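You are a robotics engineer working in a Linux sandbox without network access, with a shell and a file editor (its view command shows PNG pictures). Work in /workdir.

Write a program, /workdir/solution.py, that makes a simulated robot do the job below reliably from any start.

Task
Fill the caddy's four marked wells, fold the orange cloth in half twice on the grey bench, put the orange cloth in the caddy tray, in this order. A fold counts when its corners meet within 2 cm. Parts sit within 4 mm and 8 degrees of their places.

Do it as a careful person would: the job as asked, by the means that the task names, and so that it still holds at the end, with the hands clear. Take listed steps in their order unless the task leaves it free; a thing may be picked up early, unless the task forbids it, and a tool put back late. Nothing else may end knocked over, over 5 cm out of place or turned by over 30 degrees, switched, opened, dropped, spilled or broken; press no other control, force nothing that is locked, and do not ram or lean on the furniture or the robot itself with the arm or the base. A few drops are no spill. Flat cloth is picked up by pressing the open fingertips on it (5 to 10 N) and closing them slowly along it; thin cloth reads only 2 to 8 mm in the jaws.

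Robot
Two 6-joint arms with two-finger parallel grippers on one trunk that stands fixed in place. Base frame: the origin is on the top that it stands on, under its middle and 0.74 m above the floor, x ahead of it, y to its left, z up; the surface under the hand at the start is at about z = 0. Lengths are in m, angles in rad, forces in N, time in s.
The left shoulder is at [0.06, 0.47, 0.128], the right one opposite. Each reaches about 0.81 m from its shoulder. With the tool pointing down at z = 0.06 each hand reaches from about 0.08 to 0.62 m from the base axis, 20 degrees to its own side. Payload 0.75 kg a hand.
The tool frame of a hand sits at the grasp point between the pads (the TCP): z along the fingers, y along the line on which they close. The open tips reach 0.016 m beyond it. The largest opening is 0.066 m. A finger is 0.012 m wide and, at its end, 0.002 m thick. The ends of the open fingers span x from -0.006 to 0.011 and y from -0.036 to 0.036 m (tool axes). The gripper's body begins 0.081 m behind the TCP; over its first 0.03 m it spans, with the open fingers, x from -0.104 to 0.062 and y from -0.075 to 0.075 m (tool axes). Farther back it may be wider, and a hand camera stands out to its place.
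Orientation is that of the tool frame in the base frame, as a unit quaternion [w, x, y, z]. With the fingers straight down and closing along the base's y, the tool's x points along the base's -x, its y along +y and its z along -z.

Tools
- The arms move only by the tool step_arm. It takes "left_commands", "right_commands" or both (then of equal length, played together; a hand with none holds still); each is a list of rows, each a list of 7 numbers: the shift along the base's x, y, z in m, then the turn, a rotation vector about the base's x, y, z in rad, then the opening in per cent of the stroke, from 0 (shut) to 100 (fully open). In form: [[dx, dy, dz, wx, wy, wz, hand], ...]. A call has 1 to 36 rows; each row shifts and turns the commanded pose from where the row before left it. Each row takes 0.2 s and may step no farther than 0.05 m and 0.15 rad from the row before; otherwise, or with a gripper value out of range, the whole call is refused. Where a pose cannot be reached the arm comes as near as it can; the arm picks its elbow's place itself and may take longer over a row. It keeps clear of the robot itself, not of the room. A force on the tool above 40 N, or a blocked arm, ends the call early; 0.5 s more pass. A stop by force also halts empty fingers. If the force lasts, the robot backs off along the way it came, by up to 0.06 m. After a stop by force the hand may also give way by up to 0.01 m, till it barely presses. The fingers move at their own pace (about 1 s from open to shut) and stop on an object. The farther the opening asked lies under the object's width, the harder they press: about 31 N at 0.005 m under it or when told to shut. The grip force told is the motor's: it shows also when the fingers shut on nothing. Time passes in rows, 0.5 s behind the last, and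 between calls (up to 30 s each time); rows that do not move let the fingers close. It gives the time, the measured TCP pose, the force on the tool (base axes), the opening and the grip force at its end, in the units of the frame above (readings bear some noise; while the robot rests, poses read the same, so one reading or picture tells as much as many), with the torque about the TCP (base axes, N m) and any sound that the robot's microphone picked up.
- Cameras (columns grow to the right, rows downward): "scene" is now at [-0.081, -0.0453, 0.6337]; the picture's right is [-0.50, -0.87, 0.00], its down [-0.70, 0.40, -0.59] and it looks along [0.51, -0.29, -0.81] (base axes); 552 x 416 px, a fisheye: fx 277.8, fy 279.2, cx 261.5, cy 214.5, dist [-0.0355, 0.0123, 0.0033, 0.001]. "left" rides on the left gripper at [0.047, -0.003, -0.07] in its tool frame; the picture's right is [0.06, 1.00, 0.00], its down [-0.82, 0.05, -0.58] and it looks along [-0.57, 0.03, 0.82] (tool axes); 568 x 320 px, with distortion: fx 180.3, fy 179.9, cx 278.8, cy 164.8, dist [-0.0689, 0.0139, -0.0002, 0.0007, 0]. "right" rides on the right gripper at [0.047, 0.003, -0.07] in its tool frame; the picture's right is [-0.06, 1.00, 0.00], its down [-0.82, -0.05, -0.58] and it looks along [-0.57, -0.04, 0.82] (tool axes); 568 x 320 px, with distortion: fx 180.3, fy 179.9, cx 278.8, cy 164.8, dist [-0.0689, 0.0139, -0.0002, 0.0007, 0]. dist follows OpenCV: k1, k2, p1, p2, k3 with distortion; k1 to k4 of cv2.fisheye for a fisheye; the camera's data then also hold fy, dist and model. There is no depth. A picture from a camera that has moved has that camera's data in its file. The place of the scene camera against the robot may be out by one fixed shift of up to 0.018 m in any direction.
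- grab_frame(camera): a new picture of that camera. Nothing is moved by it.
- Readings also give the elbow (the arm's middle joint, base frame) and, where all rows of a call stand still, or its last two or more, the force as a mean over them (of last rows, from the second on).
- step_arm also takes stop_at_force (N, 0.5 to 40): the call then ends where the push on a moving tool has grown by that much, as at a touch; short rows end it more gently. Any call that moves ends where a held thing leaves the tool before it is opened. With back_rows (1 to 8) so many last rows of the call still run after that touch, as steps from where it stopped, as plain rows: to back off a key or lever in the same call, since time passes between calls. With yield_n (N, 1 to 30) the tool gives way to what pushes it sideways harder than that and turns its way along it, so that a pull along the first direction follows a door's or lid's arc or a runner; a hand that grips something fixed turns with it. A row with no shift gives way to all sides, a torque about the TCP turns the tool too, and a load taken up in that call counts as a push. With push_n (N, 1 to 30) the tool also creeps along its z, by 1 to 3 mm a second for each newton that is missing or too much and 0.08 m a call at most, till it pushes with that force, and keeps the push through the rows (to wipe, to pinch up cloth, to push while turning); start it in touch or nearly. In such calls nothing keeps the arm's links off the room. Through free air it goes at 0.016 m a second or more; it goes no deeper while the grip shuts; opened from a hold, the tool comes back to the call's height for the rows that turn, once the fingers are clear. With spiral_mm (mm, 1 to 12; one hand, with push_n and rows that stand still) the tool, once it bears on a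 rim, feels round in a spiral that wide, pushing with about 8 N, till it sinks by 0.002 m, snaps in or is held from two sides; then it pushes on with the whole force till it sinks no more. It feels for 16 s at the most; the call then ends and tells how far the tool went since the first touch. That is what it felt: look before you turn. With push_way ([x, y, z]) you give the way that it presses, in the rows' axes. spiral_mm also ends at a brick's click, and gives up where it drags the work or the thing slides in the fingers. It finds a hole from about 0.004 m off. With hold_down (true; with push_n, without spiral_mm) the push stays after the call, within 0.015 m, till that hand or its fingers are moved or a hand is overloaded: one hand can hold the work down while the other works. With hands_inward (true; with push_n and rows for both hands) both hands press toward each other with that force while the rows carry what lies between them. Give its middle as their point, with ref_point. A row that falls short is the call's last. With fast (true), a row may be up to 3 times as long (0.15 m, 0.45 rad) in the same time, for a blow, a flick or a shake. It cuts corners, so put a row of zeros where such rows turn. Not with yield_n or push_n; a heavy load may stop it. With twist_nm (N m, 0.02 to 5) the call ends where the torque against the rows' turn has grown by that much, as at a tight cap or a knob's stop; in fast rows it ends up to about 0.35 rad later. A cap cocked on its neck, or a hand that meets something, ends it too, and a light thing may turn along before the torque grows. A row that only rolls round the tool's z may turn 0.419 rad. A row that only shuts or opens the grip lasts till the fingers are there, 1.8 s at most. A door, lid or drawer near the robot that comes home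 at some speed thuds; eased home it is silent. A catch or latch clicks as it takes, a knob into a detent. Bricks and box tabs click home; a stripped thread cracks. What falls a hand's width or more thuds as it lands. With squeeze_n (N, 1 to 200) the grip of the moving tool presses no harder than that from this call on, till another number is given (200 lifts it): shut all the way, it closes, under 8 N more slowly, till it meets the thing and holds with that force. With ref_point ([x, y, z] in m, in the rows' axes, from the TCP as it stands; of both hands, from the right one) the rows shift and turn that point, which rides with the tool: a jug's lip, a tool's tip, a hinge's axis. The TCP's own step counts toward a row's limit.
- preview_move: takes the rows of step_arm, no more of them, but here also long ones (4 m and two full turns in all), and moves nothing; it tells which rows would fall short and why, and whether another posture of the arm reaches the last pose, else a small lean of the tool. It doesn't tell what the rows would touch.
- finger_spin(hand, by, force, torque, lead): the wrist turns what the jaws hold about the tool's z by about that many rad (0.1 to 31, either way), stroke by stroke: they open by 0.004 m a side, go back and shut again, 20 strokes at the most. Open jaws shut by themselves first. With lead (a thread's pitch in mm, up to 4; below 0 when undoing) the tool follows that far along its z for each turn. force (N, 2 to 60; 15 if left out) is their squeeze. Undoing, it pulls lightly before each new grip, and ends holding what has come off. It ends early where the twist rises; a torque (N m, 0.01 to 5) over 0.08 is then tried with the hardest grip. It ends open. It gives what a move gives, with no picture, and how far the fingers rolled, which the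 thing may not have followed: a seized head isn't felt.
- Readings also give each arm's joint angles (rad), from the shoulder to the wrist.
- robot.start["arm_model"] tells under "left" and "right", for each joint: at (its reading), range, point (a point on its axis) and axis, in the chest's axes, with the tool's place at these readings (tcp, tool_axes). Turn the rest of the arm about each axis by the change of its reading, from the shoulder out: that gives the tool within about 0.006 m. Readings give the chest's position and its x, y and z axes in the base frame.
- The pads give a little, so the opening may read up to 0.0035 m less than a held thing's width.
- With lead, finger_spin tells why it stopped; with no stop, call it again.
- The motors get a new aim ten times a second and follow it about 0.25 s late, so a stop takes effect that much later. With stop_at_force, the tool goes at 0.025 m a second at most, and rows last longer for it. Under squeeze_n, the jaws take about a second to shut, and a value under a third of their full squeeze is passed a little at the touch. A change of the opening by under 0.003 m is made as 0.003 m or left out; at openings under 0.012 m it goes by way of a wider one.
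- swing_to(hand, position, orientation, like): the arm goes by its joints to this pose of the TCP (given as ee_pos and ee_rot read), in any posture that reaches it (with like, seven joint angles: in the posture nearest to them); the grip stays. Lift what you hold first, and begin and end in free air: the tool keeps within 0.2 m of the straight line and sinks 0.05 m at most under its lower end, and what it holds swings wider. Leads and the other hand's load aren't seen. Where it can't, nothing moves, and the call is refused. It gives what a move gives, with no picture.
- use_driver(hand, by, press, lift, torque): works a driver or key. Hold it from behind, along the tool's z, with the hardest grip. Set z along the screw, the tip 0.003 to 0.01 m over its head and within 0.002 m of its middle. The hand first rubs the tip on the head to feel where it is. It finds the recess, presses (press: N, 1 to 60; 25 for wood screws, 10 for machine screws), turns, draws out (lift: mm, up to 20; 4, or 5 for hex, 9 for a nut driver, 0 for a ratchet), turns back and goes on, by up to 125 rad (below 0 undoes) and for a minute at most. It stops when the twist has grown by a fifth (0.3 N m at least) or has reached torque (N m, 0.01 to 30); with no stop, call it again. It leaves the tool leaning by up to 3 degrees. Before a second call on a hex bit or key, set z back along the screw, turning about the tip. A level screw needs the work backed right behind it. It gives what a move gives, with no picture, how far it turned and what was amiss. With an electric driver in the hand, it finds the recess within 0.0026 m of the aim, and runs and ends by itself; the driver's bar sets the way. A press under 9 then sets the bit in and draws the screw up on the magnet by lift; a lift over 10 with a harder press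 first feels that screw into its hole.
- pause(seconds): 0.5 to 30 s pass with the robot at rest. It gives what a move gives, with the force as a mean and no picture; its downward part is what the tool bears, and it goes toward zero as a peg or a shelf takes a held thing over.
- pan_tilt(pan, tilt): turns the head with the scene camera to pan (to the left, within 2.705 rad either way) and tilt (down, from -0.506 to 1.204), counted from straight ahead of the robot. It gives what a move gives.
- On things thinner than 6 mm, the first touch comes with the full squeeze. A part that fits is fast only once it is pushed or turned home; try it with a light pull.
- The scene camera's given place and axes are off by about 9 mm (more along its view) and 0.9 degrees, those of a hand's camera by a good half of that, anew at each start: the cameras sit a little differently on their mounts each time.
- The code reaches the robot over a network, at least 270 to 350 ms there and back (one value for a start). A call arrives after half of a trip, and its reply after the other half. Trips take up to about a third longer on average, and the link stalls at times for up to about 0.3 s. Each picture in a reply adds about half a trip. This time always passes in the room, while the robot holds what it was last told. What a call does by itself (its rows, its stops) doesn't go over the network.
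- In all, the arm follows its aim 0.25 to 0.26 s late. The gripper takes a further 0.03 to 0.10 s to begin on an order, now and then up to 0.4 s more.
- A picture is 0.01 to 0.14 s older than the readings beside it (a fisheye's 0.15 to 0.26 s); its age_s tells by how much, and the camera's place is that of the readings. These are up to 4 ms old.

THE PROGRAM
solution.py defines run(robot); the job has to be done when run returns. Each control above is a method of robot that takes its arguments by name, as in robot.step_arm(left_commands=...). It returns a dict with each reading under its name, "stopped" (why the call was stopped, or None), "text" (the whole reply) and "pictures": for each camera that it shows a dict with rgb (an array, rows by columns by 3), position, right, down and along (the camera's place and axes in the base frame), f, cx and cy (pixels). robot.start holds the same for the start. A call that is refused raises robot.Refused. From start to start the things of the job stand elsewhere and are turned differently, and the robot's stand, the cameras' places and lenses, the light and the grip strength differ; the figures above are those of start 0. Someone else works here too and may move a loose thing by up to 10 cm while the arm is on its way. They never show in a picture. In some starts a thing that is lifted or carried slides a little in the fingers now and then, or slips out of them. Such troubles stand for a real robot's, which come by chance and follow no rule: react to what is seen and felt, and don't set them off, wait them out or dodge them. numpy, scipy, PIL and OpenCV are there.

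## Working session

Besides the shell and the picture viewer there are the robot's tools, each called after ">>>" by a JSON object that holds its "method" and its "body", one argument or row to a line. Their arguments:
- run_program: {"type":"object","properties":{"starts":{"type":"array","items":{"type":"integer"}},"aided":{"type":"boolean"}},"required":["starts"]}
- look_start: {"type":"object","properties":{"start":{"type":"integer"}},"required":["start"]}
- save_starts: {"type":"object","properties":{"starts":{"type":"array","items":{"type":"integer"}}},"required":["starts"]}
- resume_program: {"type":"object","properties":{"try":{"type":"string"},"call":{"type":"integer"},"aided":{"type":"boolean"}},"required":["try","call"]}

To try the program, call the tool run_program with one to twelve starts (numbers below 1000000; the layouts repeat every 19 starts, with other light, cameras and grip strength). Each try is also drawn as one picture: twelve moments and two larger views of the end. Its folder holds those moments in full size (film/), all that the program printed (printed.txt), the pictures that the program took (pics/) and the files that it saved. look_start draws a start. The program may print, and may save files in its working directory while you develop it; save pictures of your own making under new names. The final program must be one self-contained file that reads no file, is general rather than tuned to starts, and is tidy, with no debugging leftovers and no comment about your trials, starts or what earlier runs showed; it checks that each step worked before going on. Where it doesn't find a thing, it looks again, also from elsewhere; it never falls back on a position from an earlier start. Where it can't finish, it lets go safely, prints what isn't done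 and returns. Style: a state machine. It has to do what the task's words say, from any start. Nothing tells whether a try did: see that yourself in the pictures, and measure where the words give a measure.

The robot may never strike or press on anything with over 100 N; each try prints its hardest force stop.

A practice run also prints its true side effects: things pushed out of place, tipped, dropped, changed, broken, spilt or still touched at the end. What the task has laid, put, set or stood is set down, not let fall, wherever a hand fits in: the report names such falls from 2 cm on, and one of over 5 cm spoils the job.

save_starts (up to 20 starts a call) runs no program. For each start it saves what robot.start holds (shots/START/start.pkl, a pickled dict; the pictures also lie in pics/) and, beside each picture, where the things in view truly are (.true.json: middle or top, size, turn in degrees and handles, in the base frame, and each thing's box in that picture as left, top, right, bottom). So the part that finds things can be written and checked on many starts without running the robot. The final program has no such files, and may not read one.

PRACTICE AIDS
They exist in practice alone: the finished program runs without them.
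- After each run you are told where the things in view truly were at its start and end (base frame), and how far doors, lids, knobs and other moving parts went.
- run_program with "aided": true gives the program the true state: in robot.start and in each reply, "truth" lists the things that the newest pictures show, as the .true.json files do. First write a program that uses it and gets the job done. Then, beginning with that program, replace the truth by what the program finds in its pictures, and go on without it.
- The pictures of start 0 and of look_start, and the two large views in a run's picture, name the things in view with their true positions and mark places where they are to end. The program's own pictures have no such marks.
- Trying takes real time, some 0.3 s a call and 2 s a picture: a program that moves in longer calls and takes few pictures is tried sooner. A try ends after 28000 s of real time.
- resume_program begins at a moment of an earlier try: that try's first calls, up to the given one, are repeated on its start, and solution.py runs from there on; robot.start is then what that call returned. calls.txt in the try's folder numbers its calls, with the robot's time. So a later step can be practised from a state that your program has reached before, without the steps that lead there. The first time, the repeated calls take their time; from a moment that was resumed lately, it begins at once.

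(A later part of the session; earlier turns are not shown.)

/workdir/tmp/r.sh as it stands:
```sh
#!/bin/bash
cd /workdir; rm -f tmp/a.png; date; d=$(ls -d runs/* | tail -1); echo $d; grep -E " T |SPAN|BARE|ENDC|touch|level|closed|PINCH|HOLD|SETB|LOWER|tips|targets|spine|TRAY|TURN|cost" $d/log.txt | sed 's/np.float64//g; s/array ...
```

View /workdir/runs/083_start18/film.png

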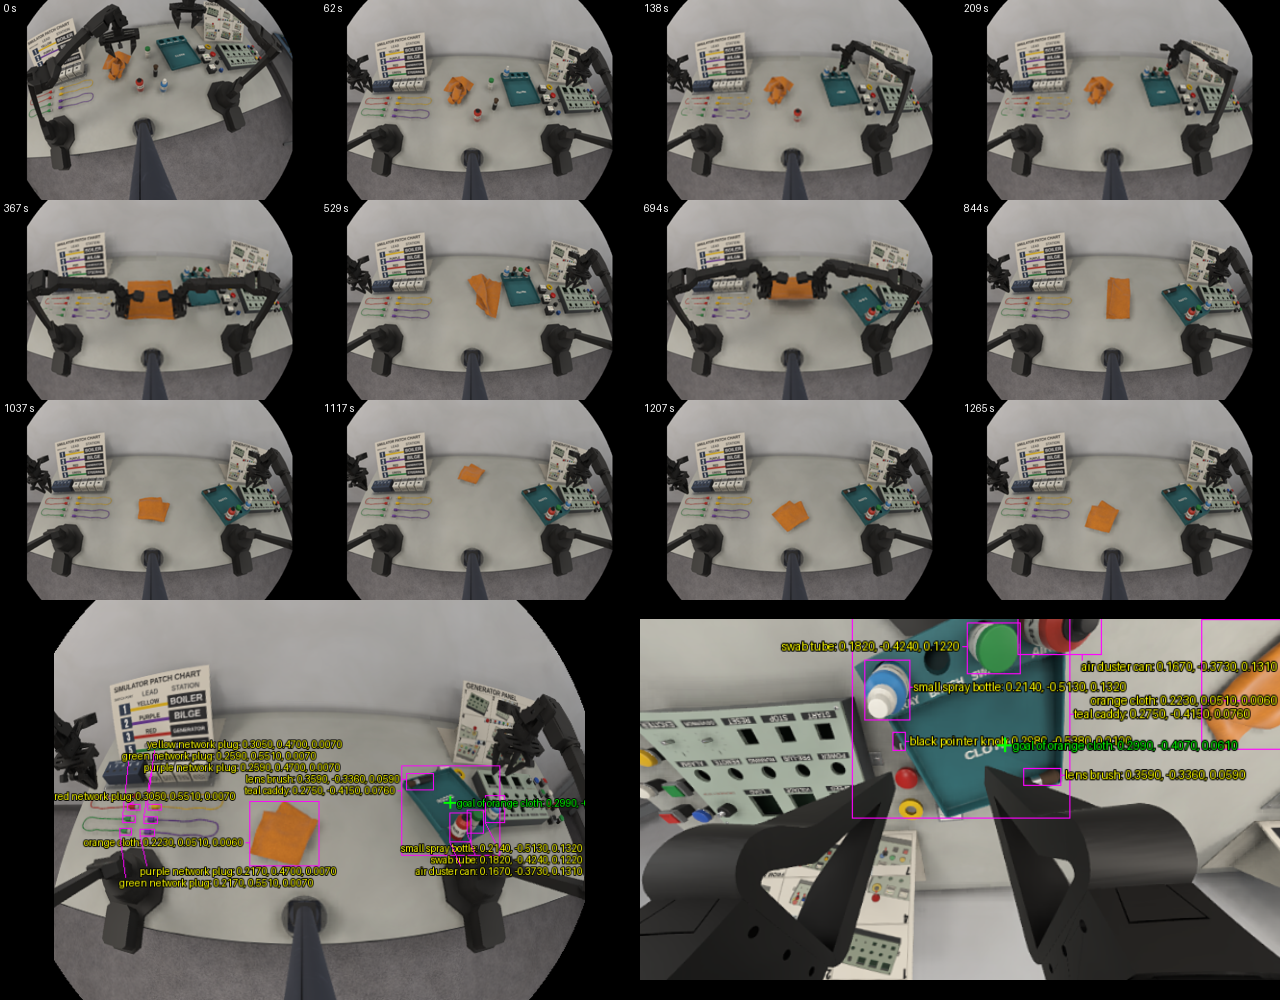

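```bash
cd /workdir; sed -n '604,745p' runs/083_start18/log.txt | grep -vE "offsets|TRUTH|settle|level |EDGES" | sed -E 's/np.float64//g; s/array//g; s/ +/ /g' | cut -c1-210
```

```text
#251 == STATE close_fold 481.9 air duster
#251 AIM [301. 28. 0.] 178
#252 move left [0.348 0.1368 0.0505] lag [-1.4 -4.2 5.8] [-1. -0.7 -1. ] F [6.7, -22.7, -2.2] 0.0015 27.5
#252 move right [ 0.3396 -0.0922 0.0505] lag [-2. 4.9 5. ] [ 0.9 -0.6 0.8] F [7.2, 24.7, -1.0] 0.0022 28.2
#252 T high 0.51 0.051 [ 338 -114 38] [346 160 26] [304 169 1] [294 -98 2] meet [49, 59]
#252 tips [([0.3516, 0.1331, 0.0408]), ([ 0.3425, -0.0882, 0.04 ])]
#252 HOLD left 0.0015 27.5 (1, ([ -6, 27, -15]))
#252 HOLD right 0.0022 28.2 (0, ([ -5, -26, -2]))
#252 AIM [301. 28. 0.] 178
#254 LOWER 1 [(([0.3046, 0.1638, 0. ]), (2, ([-1, 5, 1]))), (([ 0.2942, -0.0971, 0. ]), (3, ([ 0, -1, 2])))]
#254 AIM [299. 29. 0.] 178
#255 move left [0.3168 0.1386 0.0289] lag [-1.7 -5.1 10.3] [-1.8 -0.6 -1.6] F [1.9, -22.0, 2.2] 0.0018 28.1
#255 move right [ 0.3077 -0.0904 0.0289] lag [-0.4 4.2 12.8] [ 2.4 -0.6 1.2] F [3.4, 20.2, 2.1] 0.0022 27.3
#256 move left [0.3183 0.1444 0.0186] lag [ -4.3 -10.7 12.1] [-1.9 -1. -2.6] F [0.6, -23.6, 4.7] 0.0018 27.6
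#256 move right [ 0.3079 -0.0953 0.0161] lag [-1.1 8. 14.9] [ 2.5 -0.8 1.7] F [2.6, 22.9, 2.9] 0.0022 27.9
#257 STOP stopped in row 1 (left hand): the held thing left the tool; the commanded pose is now the measured one
#257 SETBACK stopped in row 1 (left hand): the held thing left the tool; the commanded pose is now the measured one
#257 == STATE free_cloth 490.9 air duster
#257 == STATE spread_cloth 490.9 air duster
#258 move left [0.54 0.1344 0.3258] lag [ 1.4 -1.3 -3.7] [0.1 0.9 0.8] F [-15.5, 8.3, -9.5] 0.0 21.9
#258 move right [ 0.54 -0.1044 0.3258] lag [ 5. 3.5 -2.9] [ 0.1 0.8 -0.5] F [5.1, 3.0, 5.5] 0.0022 28.4
#259 move left [0.305 0.1296 0.0862] lag [ 0.4 -1. -3.2] [ 0.4 0.5 -0. ] F [7.9, -9.6, -1.7] 0.0 22.0
#259 move right [ 0.305 -0.0996 0.0862] lag [-2.6 -0. -5. ] [-0.6 0.6 0.4] F [8.6, 11.1, -1.5] 0.0022 28.0
#260 move left [0.2202 0.1296 0.0289] lag [ 0.1 -2.5 10.3] [-1.1 -0.7 -0.8] F [0.2, -1.2, 2.9] 0.0 22.1
#260 move right [ 0.2202 -0.0996 0.0289] lag [-0.7 1.4 12.2] [ 1.2 -0.6 0.6] F [0.3, 2.2, 3.6] 0.0022 28.6
#261 move left [0.2199 0.1325 0.0186] lag [ 1.2 -0.7 10.9] [-0.9 -1.2 -0.5] F [-0.9, -2.4, 3.7] 0.0 22.3
#261 move right [ 0.2207 -0.1013 0.0167] lag [-0.2 0.7 13. ] [ 0.9 -1.1 0.5] F [-1.3, 2.8, 3.6] 0.0022 28.8
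#261 T down 0.51 0.034 [ 231 -132 13] [ 395 -107 1] [467 -60 1] [ 463 -184 12] meet []
#261 tips [([0.2312, 0.1326, 0.0168]), ([ 0.2306, -0.1014, 0.0169])] [0.0, 0.0022]
#262 grip left 0.0363 0.0 [0.2226 0.1335 0.0287] [-1.4, -0.1, 0.4]
#262 grip right 0.0359 0.1 [ 0.2256 -0.1033 0.0283] [-0.4, 2.6, -0.3]
#262 T parted 0.52 0.036 [ 224 -129 1] [ 396 -107 1] [467 -60 1] [ 463 -184 12] meet []
#263 move left [0.1944 0.1325 0.062 ] lag [-0.9 2.9 0.2] [ 0.6 -0.9 -0.5] F [0.9, 0.4, -6.7] 0.0363 0.0
#263 move right [ 0.1952 -0.1013 0.0601] lag [ 0.3 -5.2 0.8] [-0.5 -1. 0.5] F [1.4, -1.2, -6.8] 0.0359 0.1
#263 T free 0.52 0.035 [ 222 -128 1] [ 395 -107 1] [467 -60 1] [ 463 -184 12] meet []
#264 move left [0.2539 0.1416 0.0281] lag [ 0.9 -3.2 11.5] [-0.8 -0.2 1.2] F [2.3, -1.6, 4.2] 0.0048 0.1
#264 move right [ 0.2539 -0.1116 0.0281] lag [ 1.1 5.6 12.1] [ 1.1 -0.1 -1.1] F [1.9, 2.0, 3.2] 0.0037 0.0
#265 grip left 0.0048 0.2 [0.2549 0.1381 0.0301] [1.9, -1.6, 4.2]
#265 grip right 0.0037 0.0 [ 0.255 -0.1064 0.0297] [1.4, 1.6, 4.4]
#266 grip left 0.0048 0.0 [0.255 0.1381 0.0214] [0.7, -1.8, 4.8]
#266 grip right 0.0037 0.1 [ 0.2549 -0.1062 0.0207] [1.3, 1.5, 4.1]
#267 grip left 0.004 0.0 [0.2559 0.1376 0.0164] [1.2, 0.8, 17.1]
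#267 grip right 0.0033 0.0 [ 0.2557 -0.1039 0.0178] [1.5, 3.1, 13.8]
#268 grip left 0.0046 0.1 [0.2556 0.1377 0.0165] [0.3, -0.3, 6.1]
#268 grip right 0.0037 0.0 [ 0.2555 -0.1042 0.018 ] [-0.5, 2.3, 5.2]
#268 T pressed 0.52 0.035 [ 224 -126 1] [ 396 -107 1] [467 -60 1] [ 463 -184 12] meet []
#268 tips [([0.2537, 0.1384, 0.0003]), ([ 0.2536, -0.1047, 0.0018])] [(0.115), (0.118)]
#269 grip left 0.0477 0.1 [0.2345 0.1376 0.0196] [5.0, -4.7, 8.8]
#269 grip right 0.048 0.0 [ 0.2373 -0.1036 0.0209] [6.7, 7.9, 9.4]
#269 T opened 0.51 0.035 [ 228 -127 1] [ 396 -107 1] [466 -60 1] [ 463 -184 12] meet []
#269 tips [([0.2325, 0.1382, 0.0035]), ([ 0.2354, -0.1042, 0.0047])] [(0.125), (0.115)]
#270 grip left 0.048 0.1 [0.2285 0.136 0.0193] [2.4, -3.2, 10.4]
#270 grip right 0.0477 0.1 [ 0.2295 -0.1041 0.0195] [3.2, 6.2, 10.6]
#270 T tamped 0.52 0.035 [ 224 -128 1] [ 396 -107 1] [466 -60 1] [ 463 -184 12] meet []
#270 tips [([0.23 , 0.1366, 0.0031]), ([ 0.2311, -0.1047, 0.0033])]
#271 move left [0.2285 0.136 0.0713] lag [-2.6 6.5 -5.2] [0.3 0.5 1. ] F [0.0, 1.2, -5.9] 0.048 0.1
#271 move right [ 0.2295 -0.1041 0.0715] lag [-2.8 -7.5 -8.7] [-0.4 0.4 -1.2] F [0.3, -0.9, -5.8] 0.048 0.2
#271 T ironed 0.52 0.035 [ 224 -128 1] [ 396 -107 1] [466 -60 1] [ 463 -184 12] meet []
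#271 == STATE survey_cloth 523.1 air duster
#272 move left [0.22 0.5 0.25] lag [-3.4 -3.9 4. ] [ 0.7 -1. 0. ] F [-3.9, -1.1, -6.6] 0.048 0.1
#272 move right [ 0.25 -0.47 0.25] lag [-3. 2.5 4.4] [-0.5 -1. -0.3] F [-3.7, 0.3, -6.4] 0.048 0.0
#274 overview caddy 0.5940068735827665
#274 lane 0.01 0.2080684649586833 [-0.0219 -0.0061 0. ]
#274 AREA 0.52 1 [(0, 296), (8, 214), (36, 296), (17, 214)] [(1.8, -104)]
#274 T survey 0.52 0.035 [ 224 -128 1] [ 396 -107 1] [466 -60 1] [ 463 -184 12] meet []
#274 UNDONE
#274 == STATE judge_open 528.9 air duster
#274 PAIR 1.8 256 -104 [((1.1), -14, 34), ((4.1), 180, 9)]
#274 == STATE lift_cloth 528.9 air duster
#275 move left [ 0.1661 -0.1092 0.1177] lag [ 0. 1.5 -2.2] [ 0.5 -0.5 0.5] F [-0.1, 16.4, -2.0] 0.066 0.1
#275 move right [ 0.4176 -0.1846 0.1154] lag [-3.7 -2.3 1.5] [-0.2 2.3 -0.8] F [-8.4, -7.9, -2.8] 0.066 0.1
#278 move left [ 0.2431 -0.1373 0.0427] lag [ 0.6 5.1 -0.4] [ 0.4 -0.3 0.1] F [-1.9, 19.6, 0.5] 0.066 0.1
#278 move right [ 0.4414 -0.1824 0.0404] lag [2.1 2.3 6.2] [ 0.2 -0.5 0.5] F [1.9, 1.0, 3.9] 0.066 0.0
#279 corner left 0.75 0.93 [ 0.217 -0.1354 0. ] off [ 5. -9. 0.] vis -0.4 used -0.0 true (0, ([7, 7, 1]))
#280 corner right 0.66 0.65 [ 0.4643 -0.1855 0. ] off [4. 4. 0.] vis 1.6 used 1.6 true (3, ([-1, 2, 12]))
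#280 T before 0.52 0.035 [ 224 -128 1] [ 396 -107 1] [466 -60 1] [ 463 -184 12] meet []
#281 move left [ 0.2372 -0.1354 0.0247] lag [ 1. -2.5 3.8] [-0.3 0.3 -0.1] F [0.3, -1.8, 2.8] 0.0598 0.0
#281 move right [ 0.4369 -0.1794 0.0224] lag [ 0.9 -1.2 -0.3] [ 0.2 -0.1 -0.1] F [1.0, 0.0, 4.4] 0.0598 0.1
#282 move left [ 0.2362 -0.1328 0.0209] lag [ 0.9 -3.7 1.1] [-0.2 0.1 -0.1] F [0.7, -16.9, 6.0] 0.0594 0.0
#282 move right [ 0.436 -0.1782 0.0226] lag [ 1. -2.2 -1. ] [ 0.1 -0.1 -0.1] F [3.0, 1.2, 3.0] 0.0598 0.1
#283 grip left 0.0592 0.0 [ 0.237 -0.1367 0.0219] [0.2, -12.3, 10.1]
#283 grip right 0.0605 2.2 [ 0.4371 -0.18 0.0205] [0.6, 2.7, 14.9]
#284 grip left 0.0603 0.2 [ 0.2366 -0.1377 0.0244] [0.3, -13.1, 10.9]
#284 grip right 0.0603 2.1 [ 0.4371 -0.1815 0.0227] [2.3, 1.3, 11.6]
#285 grip left 0.0594 0.1 [ 0.2363 -0.1392 0.0245] [-1.2, 18.5, 9.2]
#285 grip right 0.0594 0.1 [ 0.4367 -0.1787 0.0215] [-8.0, -7.7, 9.9]
#286 grip left 0.0601 0.8 [ 0.236 -0.1388 0.0221] [-0.9, -15.4, 10.4]
#286 grip right 0.0603 0.8 [ 0.4385 -0.1771 0.0197] [5.8, 5.0, 11.9]
#286 touch left [-2.2 -3.6 -3.8]
#286 touch right [ 2.2 -2.2 -4.1]
#287 grip left 0.0022 28.0 [ 0.2415 -0.1143 0.0224] [1.4, -17.1, 9.2]
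#287 grip right 0.0053 28.2 [ 0.4476 -0.1717 0.0208] [-10.5, -16.2, 8.7]
#288 grip left 0.0022 27.9 [ 0.2416 -0.1142 0.0224] [2.1, -16.3, 9.5]
#288 grip right 0.0053 28.5 [ 0.4476 -0.1716 0.0208] [-8.4, -15.5, 8.6]
#288 closed left [-1.8 21.6 -4.4] 0.0022
#288 closed right [11.4 -7.7 -4. ] 0.0053
#289 move left [ 0.2465 -0.0949 0.0494] lag [ 0.7 6.6 -17.4] [ 0.8 0.2 -0.3] F [2.0, -18.8, -4.3] 0.0022 27.9
#289 move right [ 0.4476 -0.1517 0.0478] lag [-11.3 13.2 -3.3] [-0.6 0.7 -0.9] F [-9.2, -10.3, -5.5] 0.0059 28.3
#289 T peeled 0.41 0.038 [229 -97 25] [ 392 -103 9] [464 -59 1] [ 447 -140 37] meet []
#289 PINCH 212 {'left': (0.021450394618622127), 'right': (0.0072272403630189806)} [(0.93), (0.65)]
#289 HOLD left 0.0022 27.9 (0, ([-25, -8, 8]))
#289 HOLD right 0.0059 28.3 (3, ([ 6, -1, 8]))
#290 move left [0.3656 0.1301 0.1962] lag [-8.7 -7. 3.8] [-0.3 2.3 -0.3] F [-5.2, -0.9, -6.5] 0.0022 28.6
#290 move right [ 0.3656 -0.1101 0.1962] lag [-13.7 24.7 -16.3] [-3. 1. 2.6] F [1.1, 7.2, -11.7] 0.0145 28.8
#290 == STATE spread_cloth 557.9 air duster
#291 move left [0.54 0.1349 0.3258] lag [-4.4 -9. -0.1] [-0.2 1.7 -1.2] F [-16.1, 4.1, -9.3] 0.002 27.9
#291 move right [ 0.54 -0.1149 0.3258] lag [-5. 17.7 -0. ] [-1.4 0.1 1.5] F [-18.4, -8.2, -17.6] 0.0075 28.0
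#292 move left [0.305 0.1301 0.0862] lag [-6. -7.3 8. ] [-1.5 0.4 -0.6] F [7.3, -21.8, 0.4] 0.002 28.1
#292 move right [ 0.305 -0.1101 0.0862] lag [-6.9 10.3 17.9] [ 2.4 -1.2 -0.1] F [8.8, 23.0, 4.6] 0.0015 28.7
#293 STOP stopped in row 7 (right hand): the force on the tool passed its limit at 40 N (the readings are from after the stop); the commanded pose is now the measured one
#293 SETBACK stopped in row 7 (right hand): the force on the tool passed its limit at 40 N (the readings are from after the stop); the commanded pose is now the measured one
#293 == STATE free_cloth 568.6 air duster
#293 == STATE spread_cloth 568.6 air duster
#294 move left [0.54 0.1349 0.3258] lag [ 0.1 -11.3 -4.5] [ 0.6 1.2 -0.7] F [-16.8, 5.2, -10.5] 0.002 28.3
#294 move right [ 0.54 -0.1149 0.3258] lag [ 0.2 11.3 -5. ] [-0.1 1.1 0.7] F [-17.0, -6.7, -11.1] 0.0015 28.2
#295 move left [0.305 0.1301 0.0862] lag [ -5. -10.6 2.2] [-0.8 0. -0.7] F [7.6, -20.9, 0.2] 0.002 28.6
#295 move right [ 0.305 -0.1101 0.0862] lag [-0.7 6.3 8.9] [ 1.9 -1. 0.4] F [8.1, 19.2, 3.9] 0.0015 28.0
#296 STOP stopped in row 6 (right hand): the force on the tool passed its limit at 40 N (the readings are from after the stop); the commanded pose is now the measured one
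#296 SETBACK stopped in row 6 (right hand): the force on the tool passed its limit at 40 N (the readings are from after the stop); the commanded pose is now the measured one
#296 == STATE free_cloth 580.0 air duster
#297 move left [0.2712 0.1163 0.04 ] lag [ 2.8 -2.2 4.4] [-0.2 0. 0.1] F [2.7, -4.8, 6.0] 0.002 27.9
#297 move right [ 0.2963 -0.0978 0.04 ] lag [15.8 1. 16.1] [ 1.6 -1.1 -1.2] F [6.3, 4.0, 19.0] 0.0015 28.1
#298 grip left 0.0099 0.1 [0.2725 0.113 0.0446] [-0.5, 0.9, 0.8]
#298 grip right 0.0055 0.0 [ 0.3124 -0.0969 0.0573] [-2.5, -2.5, 4.8]
#299 move left [0.2712 0.1163 0.1 ] lag [ 2.6 5.4 -11.5] [1.8 0.8 0.4] F [-0.7, -0.2, -7.0] 0.0299 0.0
```

```bash
cd /workdir; grep -nE "STATE.*brush" runs/083_start15/log.txt | head -20; awk '/STATE approach_part.*lens brush/{p=1} p{print} /STATE choose_part/{if(p&&c++>0)exit}' runs/083_start15/log.txt | grep -vE "offsets|TRUTH" | sed -E 's/np.float64//g; s/array//g; s/ +/ /g' | cut -c1-200 | head -70
```

```text
89:#37 == STATE approach_part 66.4 lens brush
94:#41 == STATE grip_part 75.5 lens brush
99:#44 == STATE carry_part 80.8 lens brush
107:#49 == STATE align_part 91.4 lens brush
130:#59 == STATE seat_part 110.3 lens brush
136:#62 == STATE release_part 119.2 lens brush
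139:#64 == STATE survey 122.7 lens brush
150:#67 == STATE choose_part 128.3 lens brush
#37 == STATE approach_part 66.4 lens brush
#38 move right [ 0.1797 -0.2493 0.1463] lag [ 0.2 -1.3 8.1] [ 0.5 -0.2 -0.4] F [0.2, -0.7, 3.1] 0.0658 0.1
#39 see_part lens brush ((0.4186046511627907), Pose(foot=([ 0.1815, -0.2627, 0.0043]), axis=([-0.0168, -0.0101, 0.9998])))
#40 move right [ 0.1821 -0.2606 0.0956] lag [-0.7 -0.1 1.3] [ 0.3 -0.1 0.2] F [0.0, 0.7, 4.4] 0.0658 0.2
#41 see_part lens brush ((0.6376811594202898), Pose(foot=([ 0.1813, -0.2629, 0.0029]), axis=([-0.0142, -0.0124, 0.9998])))
#41 == STATE grip_part 75.5 lens brush
#42 move right [ 0.182 -0.2609 0.0541] lag [-1.1 -1.6 0.6] [ 0. -0.1 0.1] F [0.9, 0.4, 3.9] 0.0418 0.1
#42 settle [([ 1.1, 1.6, -0.6])]
#43 grip right 0.0258 0.1 [ 0.1809 -0.2627 0.0534] [-1.2, -0.7, 2.3]
#44 grip right 0.0214 32.2 [ 0.1808 -0.2627 0.0533] [0.3, -0.3, 5.4]
#44 == STATE carry_part 80.8 lens brush
#45 move right [ 0.182 -0.2609 0.1041] lag [-3.8 -4.5 -7.8] [-0.9 0.8 0.3] F [0.3, 1.3, -6.2] 0.0214 31.7
#46 see_held 1.28 [ 5.4 -0. 51.6] -> [ 5.5 -0.2 52.5] [ -4.6 0.2 -57.1]
#47 move right [ 0.4827 -0.2107 0.1369] lag [-0.4 -0.2 1.1] [ 0.1 0.6 -0.3] F [1.5, 0.6, 4.4] 0.0214 32.3
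#48 see_held 1.19 [ 5.5 -0.2 52.5] -> [ 5.5 -0.2 52.5] [ -4.6 0.2 -57.1]
#48 caddy search 0.337300014063186 [ 0.003 -0.009 -0.0012]
#48 see_caddy 99 [ 0.4853 -0.2251 0.0272] [-0.1 0.4]
#49 move right [ 0.4851 -0.2233 0.106 ] lag [-1.4 0.2 -0.8] [ 0.2 0.5 -0. ] F [3.4, 1.4, 2.6] 0.0214 32.1
#49 == STATE align_part 91.4 lens brush
#50 see_held 0.95 [ 5.5 -0.2 52.5] -> [ 5.5 -0.2 52.5] [ -4.6 0.2 -57.1]
#50 see_caddy 90 [ 0.4856 -0.2247 0.0276] [-0.1 0.5]
#50 OFFSET [-1.3 -1.8 24.5] [0.4 0.5]
#50 settle [([ 2. , -1. , -19.5])]
#51 move right [ 0.4871 -0.2243 0.0865] lag [-0.3 -1.4 1.9] [ 0.1 0.3 -0.3] F [1.1, 0.4, 3.3] 0.0214 32.2
#51 settle [([-1.1, 2.6, -3. ])]
#52 move right [ 0.4861 -0.2217 0.0835] lag [ 0.4 -0.9 0.6] [ 0.1 0.1 -0.1] F [0.7, -0.2, 3.2] 0.0214 32.2
#52 settle [([-0.9, -0.5, 1.3])]
#53 move right [ 0.4851 -0.2223 0.0848] lag [ 0.2 -1.4 0.8] [ 0.1 0.2 -0.1] F [0.8, 0.4, 2.5] 0.0214 32.1
#54 see_held 0.83 [ 5.5 -0.2 52.5] -> [17.8 -0.3 57.4] [-15.8 0.2 -55.1]
#54 see_caddy 60 [ 0.4855 -0.2242 0.0277] [-0.1 0.5]
#54 OFFSET [11.4 -2.6 -0.8] [-10.9 2.6]
#55 move right [ 0.4853 -0.2223 0.1058] lag [ -0.9 -0.8 -13.7] [-0.7 1.6 0.3] F [12.9, 6.2, -0.6] 0.0214 31.9
#55 settle [([2.6, 1.4, 0.6])]
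#56 move right [ 0.488 -0.2208 0.1064] lag [-0.4 -1.6 -0.2] [0.2 0.1 0.1] F [1.4, 0.1, 3.1] 0.0214 31.7
#56 settle [([ -2.2, -0.2, -13.4])]
#57 move right [ 0.4858 -0.221 0.0929] lag [-1. -0.1 0.3] [ 0. 0.1 -0.1] F [0.8, 0.2, 3.6] 0.0214 32.3
#57 settle [([ 0.7, -1.3, -0.4])]
#58 move right [ 0.4864 -0.2223 0.0925] lag [-0.5 -0.6 0.1] [-0.1 0.2 0.1] F [1.6, 0.9, 4.0] 0.0214 31.8
#59 see_held 1.01 [17.8 -0.3 57.4] -> [17.8 -0.3 57.4] [-15.8 0.2 -55.1]
#59 see_caddy 70 [ 0.4845 -0.2243 0.0277] [0.1 0.5]
#59 OFFSET [-0.3 1. 3.3] [-0.2 0.1]
#59 == STATE seat_part 110.3 lens brush
#60 move right [ 0.4864 -0.2223 0.0765] lag [-0.1 0.1 6.7] [ 0.5 0. -0.2] F [0.6, -1.0, 15.9] 0.0214 31.9
#61 see_held 1.08 [17.8 -0.3 57.4] -> [17.8 -0.3 57.4] [-15.8 0.2 -55.1]
#61 see_caddy 65 [ 0.4844 -0.2242 0.0278] [0.2 0.5]
#61 OFFSET [-1.4 2.5 -4.2] [ 0.3 -0.4]
#62 move right [ 0.4864 -0.2223 0.0557] lag [ 2.2 9.8 26.4] [ 2.2 -1.9 0.1] F [-2.0, -0.8, 30.2] 0.0214 32.2
#62 == STATE release_part 119.2 lens brush
#63 grip right 0.035 0.0 [ 0.4841 -0.2212 0.0531] [-6.4, -2.8, 1.5]
#64 move right [ 0.4864 -0.2223 0.1457] lag [ -2.8 1.1 -18.3] [-0.7 2.1 0.4] F [1.5, 0.5, -5.6] 0.035 0.1
#64 == STATE survey 122.7 lens brush
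#65 move right [ 0.25 -0.47 0.25] lag [ 3. 3. 10.5] [-1.1 -0.3 0.7] F [6.1, 1.3, 4.5] 0.035 0.0
#67 overview caddy 0.7124501979097407
#67 in_well spray bottle 0.7866353063934514
#67 in_well lens brush 0.15239296082105658
#67 lying ((0.2873102133580899), Pose(foot=([ 0.5355, -0.1788, 0.0115]), axis=([ 0.7934, -0.6088, 0. ])))
#67 locate lens brush 0.23731021335808994 Pose(foot=([ 0.5355, -0.1788, 0.0115]), axis=([ 0.7934, -0.6088, 0. ]))
#67 in_well swab tube 0.06669235090650755
#67 locate swab tube 1.0085732691907494 Pose(foot=([ 0.2196, -0.1075, -0. ]), axis=([0., 0., 1.]))
#67 in_well air duster 0.05187189720214629
#67 locate air duster 0.7558524062419478 Pose(foot=([ 0.2095, -0.1708, 0. ]), axis=([0., 0., 1.]))
#67 == STATE choose_part 128.3 lens brush
#67 plan swab tube 3.590581518196953 right Pose(foot=([ 0.5021, -0.2516, 0.004 ]), axis=([0., 0., 1.]))
#67 == STATE approach_part 128.3 swab tube
#68 move right [ 0.2208 -0.1048 0.147 ] lag [-0.7 -3.7 0.4] [-0.7 -0.6 -0.2] F [-3.2, -8.4, -1.6] 0.0659 0.0
#69 see_part swab tube ((0.6595744680851063), Pose(foot=([ 0.2156, -0.1241, 0.0026]), axis=([-0.0088, 0.0016, 1. ])))
#70 move right [ 0.2163 -0.1213 0.0946] lag [0.2 1.3 5.5] [ 0.4 -0.3 0.2] F [-0.4, 1.7, 4.0] 0.0659 0.2
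#71 see_part swab tube ((0.8113207547169812), Pose(foot=([ 0.2155, -0.1246, 0.0018]), axis=([-0.0151, 0.0011, 0.9999])))
#71 == STATE grip_part 143.5 swab tube
#72 move right [ 0.216 -0.1218 0.0538] lag [-0.1 -0.9 0.4] [ 0.1 0.1 -0.2] F [0.3, 1.3, 4.3] 0.047 0.1
```

```bash
cd /workdir; cat dev/p8_job.py
```

```text
# ---------------------------------------------------------------- the job

PARK = {"left": (np.array([0.22, 0.5, 0.25]), tool_axes(0.0)), "right": (np.array([0.25, -0.47, 0.25]), tool_axes(0.0))}
LOOKOUTS = (("right", (0.28, -0.2, 0.3)), ("left", (0.28, 0.15, 0.3)), ("right", (0.45, -0.2, 0.26)),
            ("left", (0.45, 0.15, 0.26)))
SLIDES = [(slid, turned) for turned in (0.0, 0.2, -0.2, 0.45, -0.45)        # how a part may have moved in the fingers
          for slid in (0.0, 0.007, 0.014, 0.021, 0.028, 0.035, 0.042, -0.007)]
PART_TRIES = 12
SETBACKS = 16


class Wells:
    """A state machine: each state does one step, checks it and returns the state that follows."""

    def __init__(self, robot):
        self.arms = Arms(robot)
        self.caddy = None
        self.caddy_seen = None          # the caddy as the scene camera has it
        self.caddy_error = None         # the caddy as the right hand has it, in the axes of caddy_seen
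        self.parts = {}                 # where each part was last seen
        self.seated = set()
        self.stowed = False             # whether the cloth was seen to lie in the tray
        self.misses = []                # (part, place) where a closer look did not find it
        self.tries = Counter()
        self.move = None                # the move under way
        self.held = None                # pose of the held part in tool axes
        self.clutter = np.zeros((0, 4))

    # ------------------------------------------------------------ shared steps

    def obstacles(self, but=None):
        rows = [POLE, self.clutter] + [footprint(part, pose) for part, pose in self.parts.items() if part is not but]
        if self.caddy is not None:
            corners = self.caddy.outline(margin=-0.004)
            for a, b in zip(corners, np.roll(corners, 1, axis=0)):
                rows += [[[*spot[:2], 0.004, Caddy.TOP]] for spot in np.linspace(a, b, 12)]
        return np.vstack(rows)

    def travel(self, hand, goal, load=None, but=None, step=0.045):
        """Takes a hand, with the points of its load (tool axes), to a pose over whatever stands between."""
        points = hand_points(self.arms.opening[hand])
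        points = points if load is None else np.vstack([points, load])
        self.arms.move({hand: route(hand, self.arms.pose[hand], goal, points, self.obstacles(but))}, step)

    def park(self):
        arms, paths = self.arms, {}
        for hand in HANDS:
            arms.unwind(hand, PARK[hand])
            tcp, axes = arms.pose[hand]
            if np.linalg.norm(tcp - PARK[hand][0]) > 0.04:
                start = (level(tcp, max(tcp[2], 0.2)), axes)
                poses = route(hand, start, PARK[hand], hand_points(STROKE), self.obstacles())
                paths[hand] = [start] + poses + poses[-1:] * (4 - len(poses))
        if paths:
            arms.move(paths, 0.048)

    def overview(self):
        """Parks the hands and takes a scene picture, in which the caddy is found anew."""
        self.park()
        for pan in (0.0, -0.45, 0.45):
            self.arms.head(pan, 1.0)
            view = self.arms.look("scene")
            if self.seated:
                middle, yaws, spread = self.caddy.origin, self.caddy.yaw + np.arange(-0.6, 0.61, 0.15), 0.16
            else:
                middle, yaws, spread = np.array([0.38, -0.1, 0.0]), np.arange(0, 6.28, 0.17), 0.33
            score, caddy = Caddy.search(view, middle, yaws, spread, self.tries["tray"] > 0)
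            log("overview caddy", score)  #D
            if score > 0.3:
                yaws = caddy.yaw + np.arange(-0.15, 0.16, 0.02)
                self.caddy_seen = Caddy.search(view, caddy.origin, yaws, 0.02, self.tries["tray"] > 0)[1]
                self.place_caddy(self.caddy_seen)
                return view
        raise Setback("the caddy is not in sight")

    def place_caddy(self, caddy):
        self.caddy = caddy
        self.parts.update({part: caddy.seat(part) for part in self.seated})

    def correct_caddy(self):
        """Places the caddy where the right hand will find it, by how far off the scene camera was before."""
        seen, error = self.caddy_seen, self.caddy_error
        if error:
            self.place_caddy(Caddy(seen.at(error.origin), seen.axes @ error.axes))

    def map_clutter(self, view, but_cloth=False):
        """Notes where the bench is not bare, leaving out the caddy and the parts."""
        plan = Plan((0.36, 0.0), 0.62, 0.004)
        known = np.any([view.mask("teal", 0.5)] + [part.cover(view, pose, 0.008) for part, pose in self.parts.items()], 0)
        if but_cloth:
            cloth = cv2.morphologyEx(np.uint8(view.mask("orange")), cv2.MORPH_OPEN, np.ones((4, 4), np.uint8))
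            known |= cv2.dilate(cloth, np.ones((9, 9), np.uint8)) > 0
        busy = plan.lay(view, ((view.sat > 0.14) | (view.val < 0.55)) & ~known) > 0.5
        busy &= plan.fill(self.caddy.outline(margin=0.03)) == 0
        busy &= (plan.points[..., 0] > 0.08) & (plan.points[..., 0] < WALL_X - 0.03)
        spots, counts = np.unique(np.round(plan.points[busy][:, :2] / 0.02), axis=0, return_counts=True)
        spots = 0.02 * spots[counts > 2]
        soft = view.holds(view.mask("orange"), view.project(np.c_[spots, np.zeros(len(spots))]))
        self.clutter = np.c_[spots, np.full(len(spots), 0.01), np.where(soft, 0.03, 0.042)]

    # ------------------------------------------------------------ filling the wells

    def locate(self, view, part):
        """Looks for a part anywhere in a picture but in its well, standing or lying; gives the fit and its pose."""
        def doubt(spot):
            failed = sum(other is part and np.linalg.norm(level(spot - place)) < 0.08 for other, place in self.misses)
            return 0.15 * failed + (0.3 if abs(spot[1]) > 0.42 else 0) + (1 if abs(spot[1]) > 0.7 else 0)

        free = view.free
        view.free = free & ~np.any([other.cover(view, self.caddy.seat(other), 0.006) for other in self.seated] + [~free], 0)
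        score, pose = part.search(view, doubt)
        if score < 0.6 or self.tries[part]:
            fallen = part.search(view, doubt, lying=True)
            log("lying", fallen)  #D
            score, pose = max((score, pose), (fallen[0] - 0.05, fallen[1]), key=first)
        view.free = free
        log("locate", part.name, score, pose)  #D
        return score, pose

    def in_well(self, view, part):
        """How well the picture fits the part standing in its well."""
        free, view.free = view.free, view.free & ~view.mask("teal", 0.5)
        score, _ = part.slide(view, self.caddy.seat(part), 0.007, 0.001)
        view.free = free
        log("in_well", part.name, score)  #D
        return score

    def survey(self):
        """Finds the caddy and the parts. One that was seated may be hidden; it counts unless it is seen elsewhere."""
        view = self.overview()
        self.parts = {}
        for part in PARTS:
            inside = self.in_well(view, part)
            score, pose = self.locate(view, part) if inside < 0.4 else (0.0, None)
            if score > (0.65 if part in self.seated else 0.35) and (
                    inside < 0.15 or np.linalg.norm(pose.foot - self.caddy.seat(part).foot) > 0.02):
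                self.seated.discard(part)
                self.parts[part] = pose
            elif inside > 0.15:
                self.seated.add(part)
        self.place_caddy(self.caddy)
        self.map_clutter(view)
        if len(self.seated) == len(PARTS):
            return None if self.tries["tray"] else self.survey_cloth
        if self.tries["setback"] >= SETBACKS:
            return None
        return self.choose_part if len(self.parts) == len(PARTS) else self.search_bench

    def search_bench(self):
        """Looks through the hand cameras for the parts that the scene camera does not show."""
        for hand, point in LOOKOUTS:
            missing = [part for part in PARTS if part not in self.parts]
            if missing:
                self.arms.opening[hand] = STROKE
                self.travel(hand, (np.array(point), tool_axes(outward(hand, np.array(point)), 0.1)))
                view = self.arms.look(hand)
                for part in missing:
                    score, pose = self.locate(view, part)
                    if score > 0.3:
                        self.parts[part] = pose
                self.park()
        return self.choose_part

    def plan_for(self, part):
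        """Straight into the well if that is comfortable, else first to a better place or back onto its foot."""
        pose, obstacles = self.parts[part], self.obstacles(part)
        if pose.axis[2] < 0.7:
            spots = free_spots(obstacles, self.caddy, level(pose.foot), 4)
            move = plan_move(part, pose, [Pose(spot, UP) for spot in spots], HANDS, (0.95, 1.05, 1.15), obstacles)
            turned = [Pose(spot + part.radius * UP - part.grip * axis, axis) for spot in spots[:2] for axis in ring(10)]
            if not np.isfinite(move.cost):
                turned = [goal for goal in turned if any(
                    best_grasp(hand, part, goal, 1.0, obstacles)[0] < 5 for hand in HANDS)]
                move = plan_move(part, pose, turned, HANDS, (1.57, 1.3, 1.85, 1.05, 2.1), obstacles)
            return move
        move = plan_move(part, pose, [self.caddy.seat(part)], ["right"], (0.2, 0.1, 0.0, 0.3, 0.4, 0.5, 0.6), obstacles)
        if move.cost > 6:
            spots = free_spots(obstacles, self.caddy, np.array([0.25, -0.1, 0.0]), 3)
            goals = [Pose(spot, UP) for spot in spots if np.linalg.norm(spot - pose.foot) > 0.06]
            relay = plan_move(part, pose, goals, HANDS, (0.2, 0.0, 0.4, 0.6, 0.8), obstacles)
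            move = min(move, relay._replace(cost=relay.cost + 6 + 3 * self.tries[part]), key=first)
        return move

    def choose_part(self):
        """Takes the far wells first, so that the hand camera has the empty ones under it."""
        waiting = [part for part in self.parts if part not in self.seated and self.tries[part] < PART_TRIES]
        for part in sorted(waiting, key=lambda part: -np.linalg.norm(self.caddy.seat(part).foot - SHOULDER["right"])):
            self.move = self.plan_for(part)
            log("plan", part.name, self.move.cost, self.move.hand, self.move.goal)  #D
            if np.isfinite(self.move.cost):
                self.tries[part] += 1
                return self.approach_part
        return None

    def see_part(self, view, part, tracking):
        """Finds a loose part in a hand camera's picture, where it was last seen or near there."""
        def upright(pose):
            return np.r_[pose.axis[:2] / 0.05, pose.foot[2] / 0.012]

        def fallen(pose):
            return np.r_[pose.axis[2] / 0.1, (pose.foot[2] - part.radius) / 0.012]

        last = self.parts[part]
        best = part.fit(view, last, upright if last.axis[2] > 0.7 else fallen) if tracking else (0.0, None)
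        for lying in (False, True):
            if best[0] < 0.5:
                score, pose = part.search(view, lambda spot: int(np.linalg.norm(level(spot - last.foot)) > 0.18), lying)
                if score > 0.35:
                    best = max(best, part.fit(view, pose, fallen if lying else upright), key=first)
        log("see_part", part.name, best)  #D
        if best[1]: draw(view, part.edges(view, best[1])[1])  #D
        return best[1] if best[0] > 0.4 else None

    def approach_part(self):
        """Looks at the part from above and from close by, and plans anew if it is not as it was planned for."""
        _, part, hand, axes, _, _ = self.move
        arms = self.arms
        if np.linalg.norm(arms.pose[other_hand(hand)][0] - PARK[other_hand(hand)][0]) > 0.04:
            self.park()
        arms.opening[hand] = STROKE
        for close in (False, True):
            last = self.parts[part]
            tcp = grasp_at(part, last, axes)
            if close:
                arms.move({hand: [(level(tcp, arms.pose[hand][0][2]), axes), (tcp + 0.04 * UP, axes)]}, 0.025, 1.0)
            else:
                self.travel(hand, (tcp + 0.095 * axes[:, 2] / axes[2, 2], axes))
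            pose = self.see_part(arms.look(hand), part, close)
            if pose is None:
                self.misses.append((part, last.foot))
                return self.survey
            self.parts[part] = pose
            moved = np.linalg.norm(level(pose.foot - last.foot))
            if moved > (0.015 if close else 0.05) or pose.axis @ last.axis < 0.97:
                arms.shift({hand: 0.06 * close * UP})
                return self.choose_part
        return self.grip_part

    def grip_part(self):
        _, part, hand, axes, _, _ = self.move
        arms, pose = self.arms, self.parts[part]
        if pose.axis[2] < 0.7:
            axes = turn(np.cross(axes[:, 1], unit(axes[:, 1] - pose.axis * (axes[:, 1] @ pose.axis)))) @ axes
        tcp = grasp_at(part, pose, axes)
        arms.opening[hand] = min(STROKE, part.width + 0.02)
        arms.move({hand: [(level(tcp, arms.pose[hand][0][2]), axes), (tcp, axes)]}, 0.015, 1.0)
        arms.settle({hand: tcp}, np.zeros(3), np.array([0.002, 0.002, 0.003]))
        tcp, axes = arms.pose[hand]
        self.held = Pose((pose.foot - tcp) @ axes * [1, 0, 1], unit(pose.axis @ axes * [1, 0, 1]))
        arms.grip({hand: part.width + 0.004})
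        arms.grip({hand: 0.0})
        self.check_grip()
        self.tries["seat"] = 0
        return self.carry_part

    def check_grip(self):
        if self.arms.gap(self.move.hand) < 0.008:
            raise Setback(f"the {self.move.part.name} is not in the fingers")

    def see_held(self, view, lowered=False, jolted=False):
        """Measures how the part sits in the fingers, where it may have slid or turned; gives its pose.

        The mouth of the well is left out if it may hide the foot, or if the foot is as dark as the well."""
        self.check_grip()
        part, (tcp, axes) = self.move.part, self.arms.pose[self.move.hand]
        last = Pose(tcp + axes @ self.held.foot, axes @ self.held.axis)
        up = (tcp - last.foot) @ last.axis
        free = view.free
        if lowered or part.colours[0] == "black":
            view.free = free & ~self.caddy.mouth(view, part)
        best = (part.agreement(view, last) + part.overlap(view, last) + 0.06, last)
        for slid, turned in SLIDES:
            if best[0] < (1.7 if jolted else 1.1) or slid == turned == 0:
                axis = turn(turned * axes[:, 1]) @ last.axis
                guess = Pose(last.foot + up * last.axis - (up + slid) * axis, axis)

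                def prior(pose):
                    off = pose.foot - guess.foot + (up + slid) * (pose.axis - axis)
                    return np.r_[off @ axes / [0.004, 0.0015, 0.008], (pose.axis - axis) @ axes / [0.06, 0.04, 0.06]]

                share, pose = part.fit(view, guess, prior)
                best = max(best, (share + part.overlap(view, pose) - 3 * abs(slid) - 0.3 * abs(turned), pose), key=first)
        pose = best[1] if best[0] > 0.6 else last
        log("see_held", round(best[0], 2), (1000 * self.held.foot).round(1), "->", (1000 * (pose.foot - tcp) @ axes).round(1), np.degrees(pose.axis @ axes).round(1))  #D
        draw(view, part.edges(view, pose)[1])  #D
        self.held = Pose((pose.foot - tcp) @ axes, pose.axis @ axes)
        view.free = free & ~part.cover(view, pose)
        return pose

    def holding_at(self, foot, axis, axes):
        """The tool pose near these axes that puts the held part's foot and axis there."""
        axes = turn(np.cross(axes @ self.held.axis, axis)) @ axes
        return foot - axes @ self.held.foot, axes

    def load(self):
        """Points round both ends of the held part (tool axes)."""
        part, (foot, axis) = self.move.part, self.held
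        return np.vstack([end + part.radius * ring(8) @ frame(axis).T for end in (foot, foot + part.height * axis)])

    def carry_part(self):
        """Lifts the part, finds the caddy through the hand's camera and takes the part over its well."""
        _, part, hand, _, axes, goal = self.move
        arms = self.arms
        arms.shift({hand: 0.05 * UP}, 0.015)
        self.see_held(arms.look(hand))
        if np.linalg.norm(goal.foot - self.caddy.seat(part).foot) > 0.001:
            return self.stand_part
        self.correct_caddy()
        lean = lean_of(self.holding_at(goal.foot, UP, axes)[1])
        if not self.caddy_error or self.tries[part] > 1:
            self.place_caddy(self.look_for_caddy(0.15, 0.04)[1][-1])
        self.see_caddy(*self.look_for_caddy(0.08, -0.01), 0.01)
        seat = self.caddy.seat(part)
        if np.linalg.norm(seat.foot - goal.foot) > 0.05:
            cost, axes = best_grasp(hand, part, seat, lean, self.obstacles(part))
            if not np.isfinite(cost):
                raise Setback("the well is out of reach")
        self.travel(hand, self.holding_at(seat.foot + 0.05 * seat.axis, seat.axis, axes), self.load(), part, 0.02)
        return self.align_part

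    def look_for_caddy(self, height, back):
        """Takes the held part that high over its well and that far short of it; gives a picture and guesses."""
        _, part, hand, _, axes, _ = self.move
        tcp, axes = self.holding_at(self.caddy.seat(part).foot + height * UP, UP, axes)
        axes = turn(max(lean_of(axes) - 0.22, 0.0) * axes[:, 1]) @ axes
        tcp = tcp + back * unit(level(axes[:, 0]))
        while np.linalg.norm(tcp - WRIST_TO_TCP * axes[:, 2] - SHOULDER[hand]) > 0.58:
            tcp = tcp - 0.01 * way(outward(hand, tcp))
        self.travel(hand, (tcp, axes), self.load(), part, 0.03)
        view = self.arms.look(hand)
        self.see_held(view)
        score, found = Caddy.search(view, self.caddy.origin, self.caddy.yaw + np.arange(-0.6, 0.61, 0.05), 0.13)
        log("caddy search", score, found and found.origin - self.caddy.origin)  #D
        return view, [self.caddy] + [found] * (score > 0.04)

    def see_caddy(self, view, guesses, leeway):
        """Fits the caddy in a hand camera's picture, leaving out what the parts in its wells cover."""
        def fit(guess):
            view.free = ~np.any([~free] + [part.cover(view, guess.seat(part), 0.002) for part in self.seated], 0)
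            return guess.fit(view, self.move.part.well, leeway)

        free = view.free
        count, caddy = max(map(fit, guesses), key=first)
        if count < 45 and leeway > 0.003:
            shifted = [Caddy(guess.origin + shift, guess.axes) for guess in guesses
                       for shift in np.vstack([0.007 * ring(6), 0.015 * ring(10)])]
            count, caddy = max((count + 3, caddy), *map(fit, shifted), key=first)
        log("see_caddy", count, caddy.at(Caddy.WELLS[self.move.part.well]), np.degrees(caddy.axes[:2, 2]).round(1))  #D
        draw(view, view.project(caddy.at(caddy.edges(caddy.local(view.origin))[0])))  #D
        draw(view, caddy.match(view, 2)[1], colour=(0, 0, 255))  #D
        if count < 20 and leeway > 0.003:
            raise Setback("the wells cannot be made out")
        if count >= 10:
            self.place_caddy(caddy)

    def see_offset(self, leeway, **how):
        """From one picture of both: the held part's foot and axis against the mouth of its well (caddy axes)."""
        view = self.arms.look(self.move.hand)
        pose = self.see_held(view, **how)
        self.see_caddy(view, [self.caddy], leeway)
        miss, axis = self.caddy.local(pose.foot) - Caddy.WELLS[self.move.part.well], pose.axis @ self.caddy.axes
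        log("OFFSET", (1000 * miss).round(1), np.degrees(axis[:2]).round(1))  #D
        return miss, np.linalg.norm(axis[:2])

    def align_part(self):
        """Brings the foot just over the well, upright."""
        part, hand, arms = self.move.part, self.move.hand, self.arms
        for look in range(6):
            miss, lean = self.see_offset(0.002 if look else 0.006, jolted=not look and self.tries["seat"] > 0)
            if look and np.linalg.norm(miss[:2]) < 0.0008 + 0.0002 * look and 0.001 < miss[2] < 0.009 and lean < 0.06:
                break
            mouth, up = self.caddy.at(Caddy.WELLS[part.well]), self.caddy.axes[:, 2]
            if lean > 0.03 or np.linalg.norm(miss[:2]) > 0.008:
                arms.move({hand: [self.holding_at(mouth + 0.018 * up, up, arms.pose[hand][1])]}, 0.015, 1.0)
            arms.settle({hand: mouth + 0.005 * up}, self.held.foot, np.array([0.0006, 0.0006, 0.002]), run_up=True)
        return self.seat_part

    def seat_part(self):
        """Lowers the part into the well, every other time feeling for it, and lets go only when it is seen to be in."""
        part, hand, arms = self.move.part, self.move.hand, self.arms
        self.tries["seat"] += 1
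        if self.tries["seat"] % 2:
            arms.shift({hand: -0.016 * UP}, 0.003)
        else:
            arms.press({hand: [0.0] * 3}, 6, spiral_mm=5)
            log("SPIRAL", arms.reply["text"][:300])  #D
        miss, _ = self.see_offset(0.002, lowered=True)
        if miss[2] > -0.004 or np.linalg.norm(miss[:2]) > 0.003 - 0.45 * miss[2]:
            arms.shift({hand: 0.04 * UP}, 0.01)
            self.tries[part] += 1
            if self.tries[part] >= PART_TRIES:
                raise Setback(f"the {part.name} does not go into its well")
            return self.align_part
        arms.shift({hand: -(Caddy.TOP - Caddy.FLOOR + miss[2] + 0.001) * UP}, 0.004)
        self.seated.add(part)
        self.parts[part] = self.caddy.seat(part)
        self.caddy_error = Caddy(self.caddy_seen.local(self.caddy.origin), self.caddy_seen.axes.T @ self.caddy.axes)
        return self.release_part

    def stand_part(self):
        """Sets the held part down on the bench."""
        _, part, hand, _, axes, goal = self.move
        self.travel(hand, self.holding_at(goal.foot + 0.035 * UP, goal.axis, axes), self.load(), part, 0.03)
        self.see_held(self.arms.look(hand))
        self.arms.move({hand: [self.holding_at(goal.foot + 0.012 * UP, goal.axis, axes)]}, 0.01, 1.0)
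        self.arms.touch([hand], 3)
        self.parts[part] = goal
        return self.release_part

    def release_part(self):
        hand, arms = self.move.hand, self.arms
        self.held = None
        arms.grip({hand: self.move.part.width + 0.014}, 3)
        arms.shift({hand: 0.09 * UP}, 0.02)
        return self.survey

    # ------------------------------------------------------------ setbacks

    def recover(self):
        """Puts back a part that is still held, frees the hands and starts from a new look."""
        arms = self.arms
        if self.held is not None:
            arms.grip({self.move.hand: 0.0})
        if self.held is not None and arms.gap(self.move.hand) > 0.008:
            if self.move.goal is self.parts[self.move.part]:
                return self.lower_part
            self.move = self.move._replace(place=self.move.pick, goal=self.parts[self.move.part])
            arms.shift({self.move.hand: 0.04 * UP}, 0.02)
            self.see_held(arms.look(self.move.hand))
            return self.stand_part
        self.held = None
        arms.grip({hand: max(arms.gap(hand), 0.045) for hand in HANDS})
        return self.survey

    def lower_part(self):
        """The last resort for a held part: straight down until it rests."""
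        self.held = None
        self.arms.touch([self.move.hand], 3)
        return self.release_part
```

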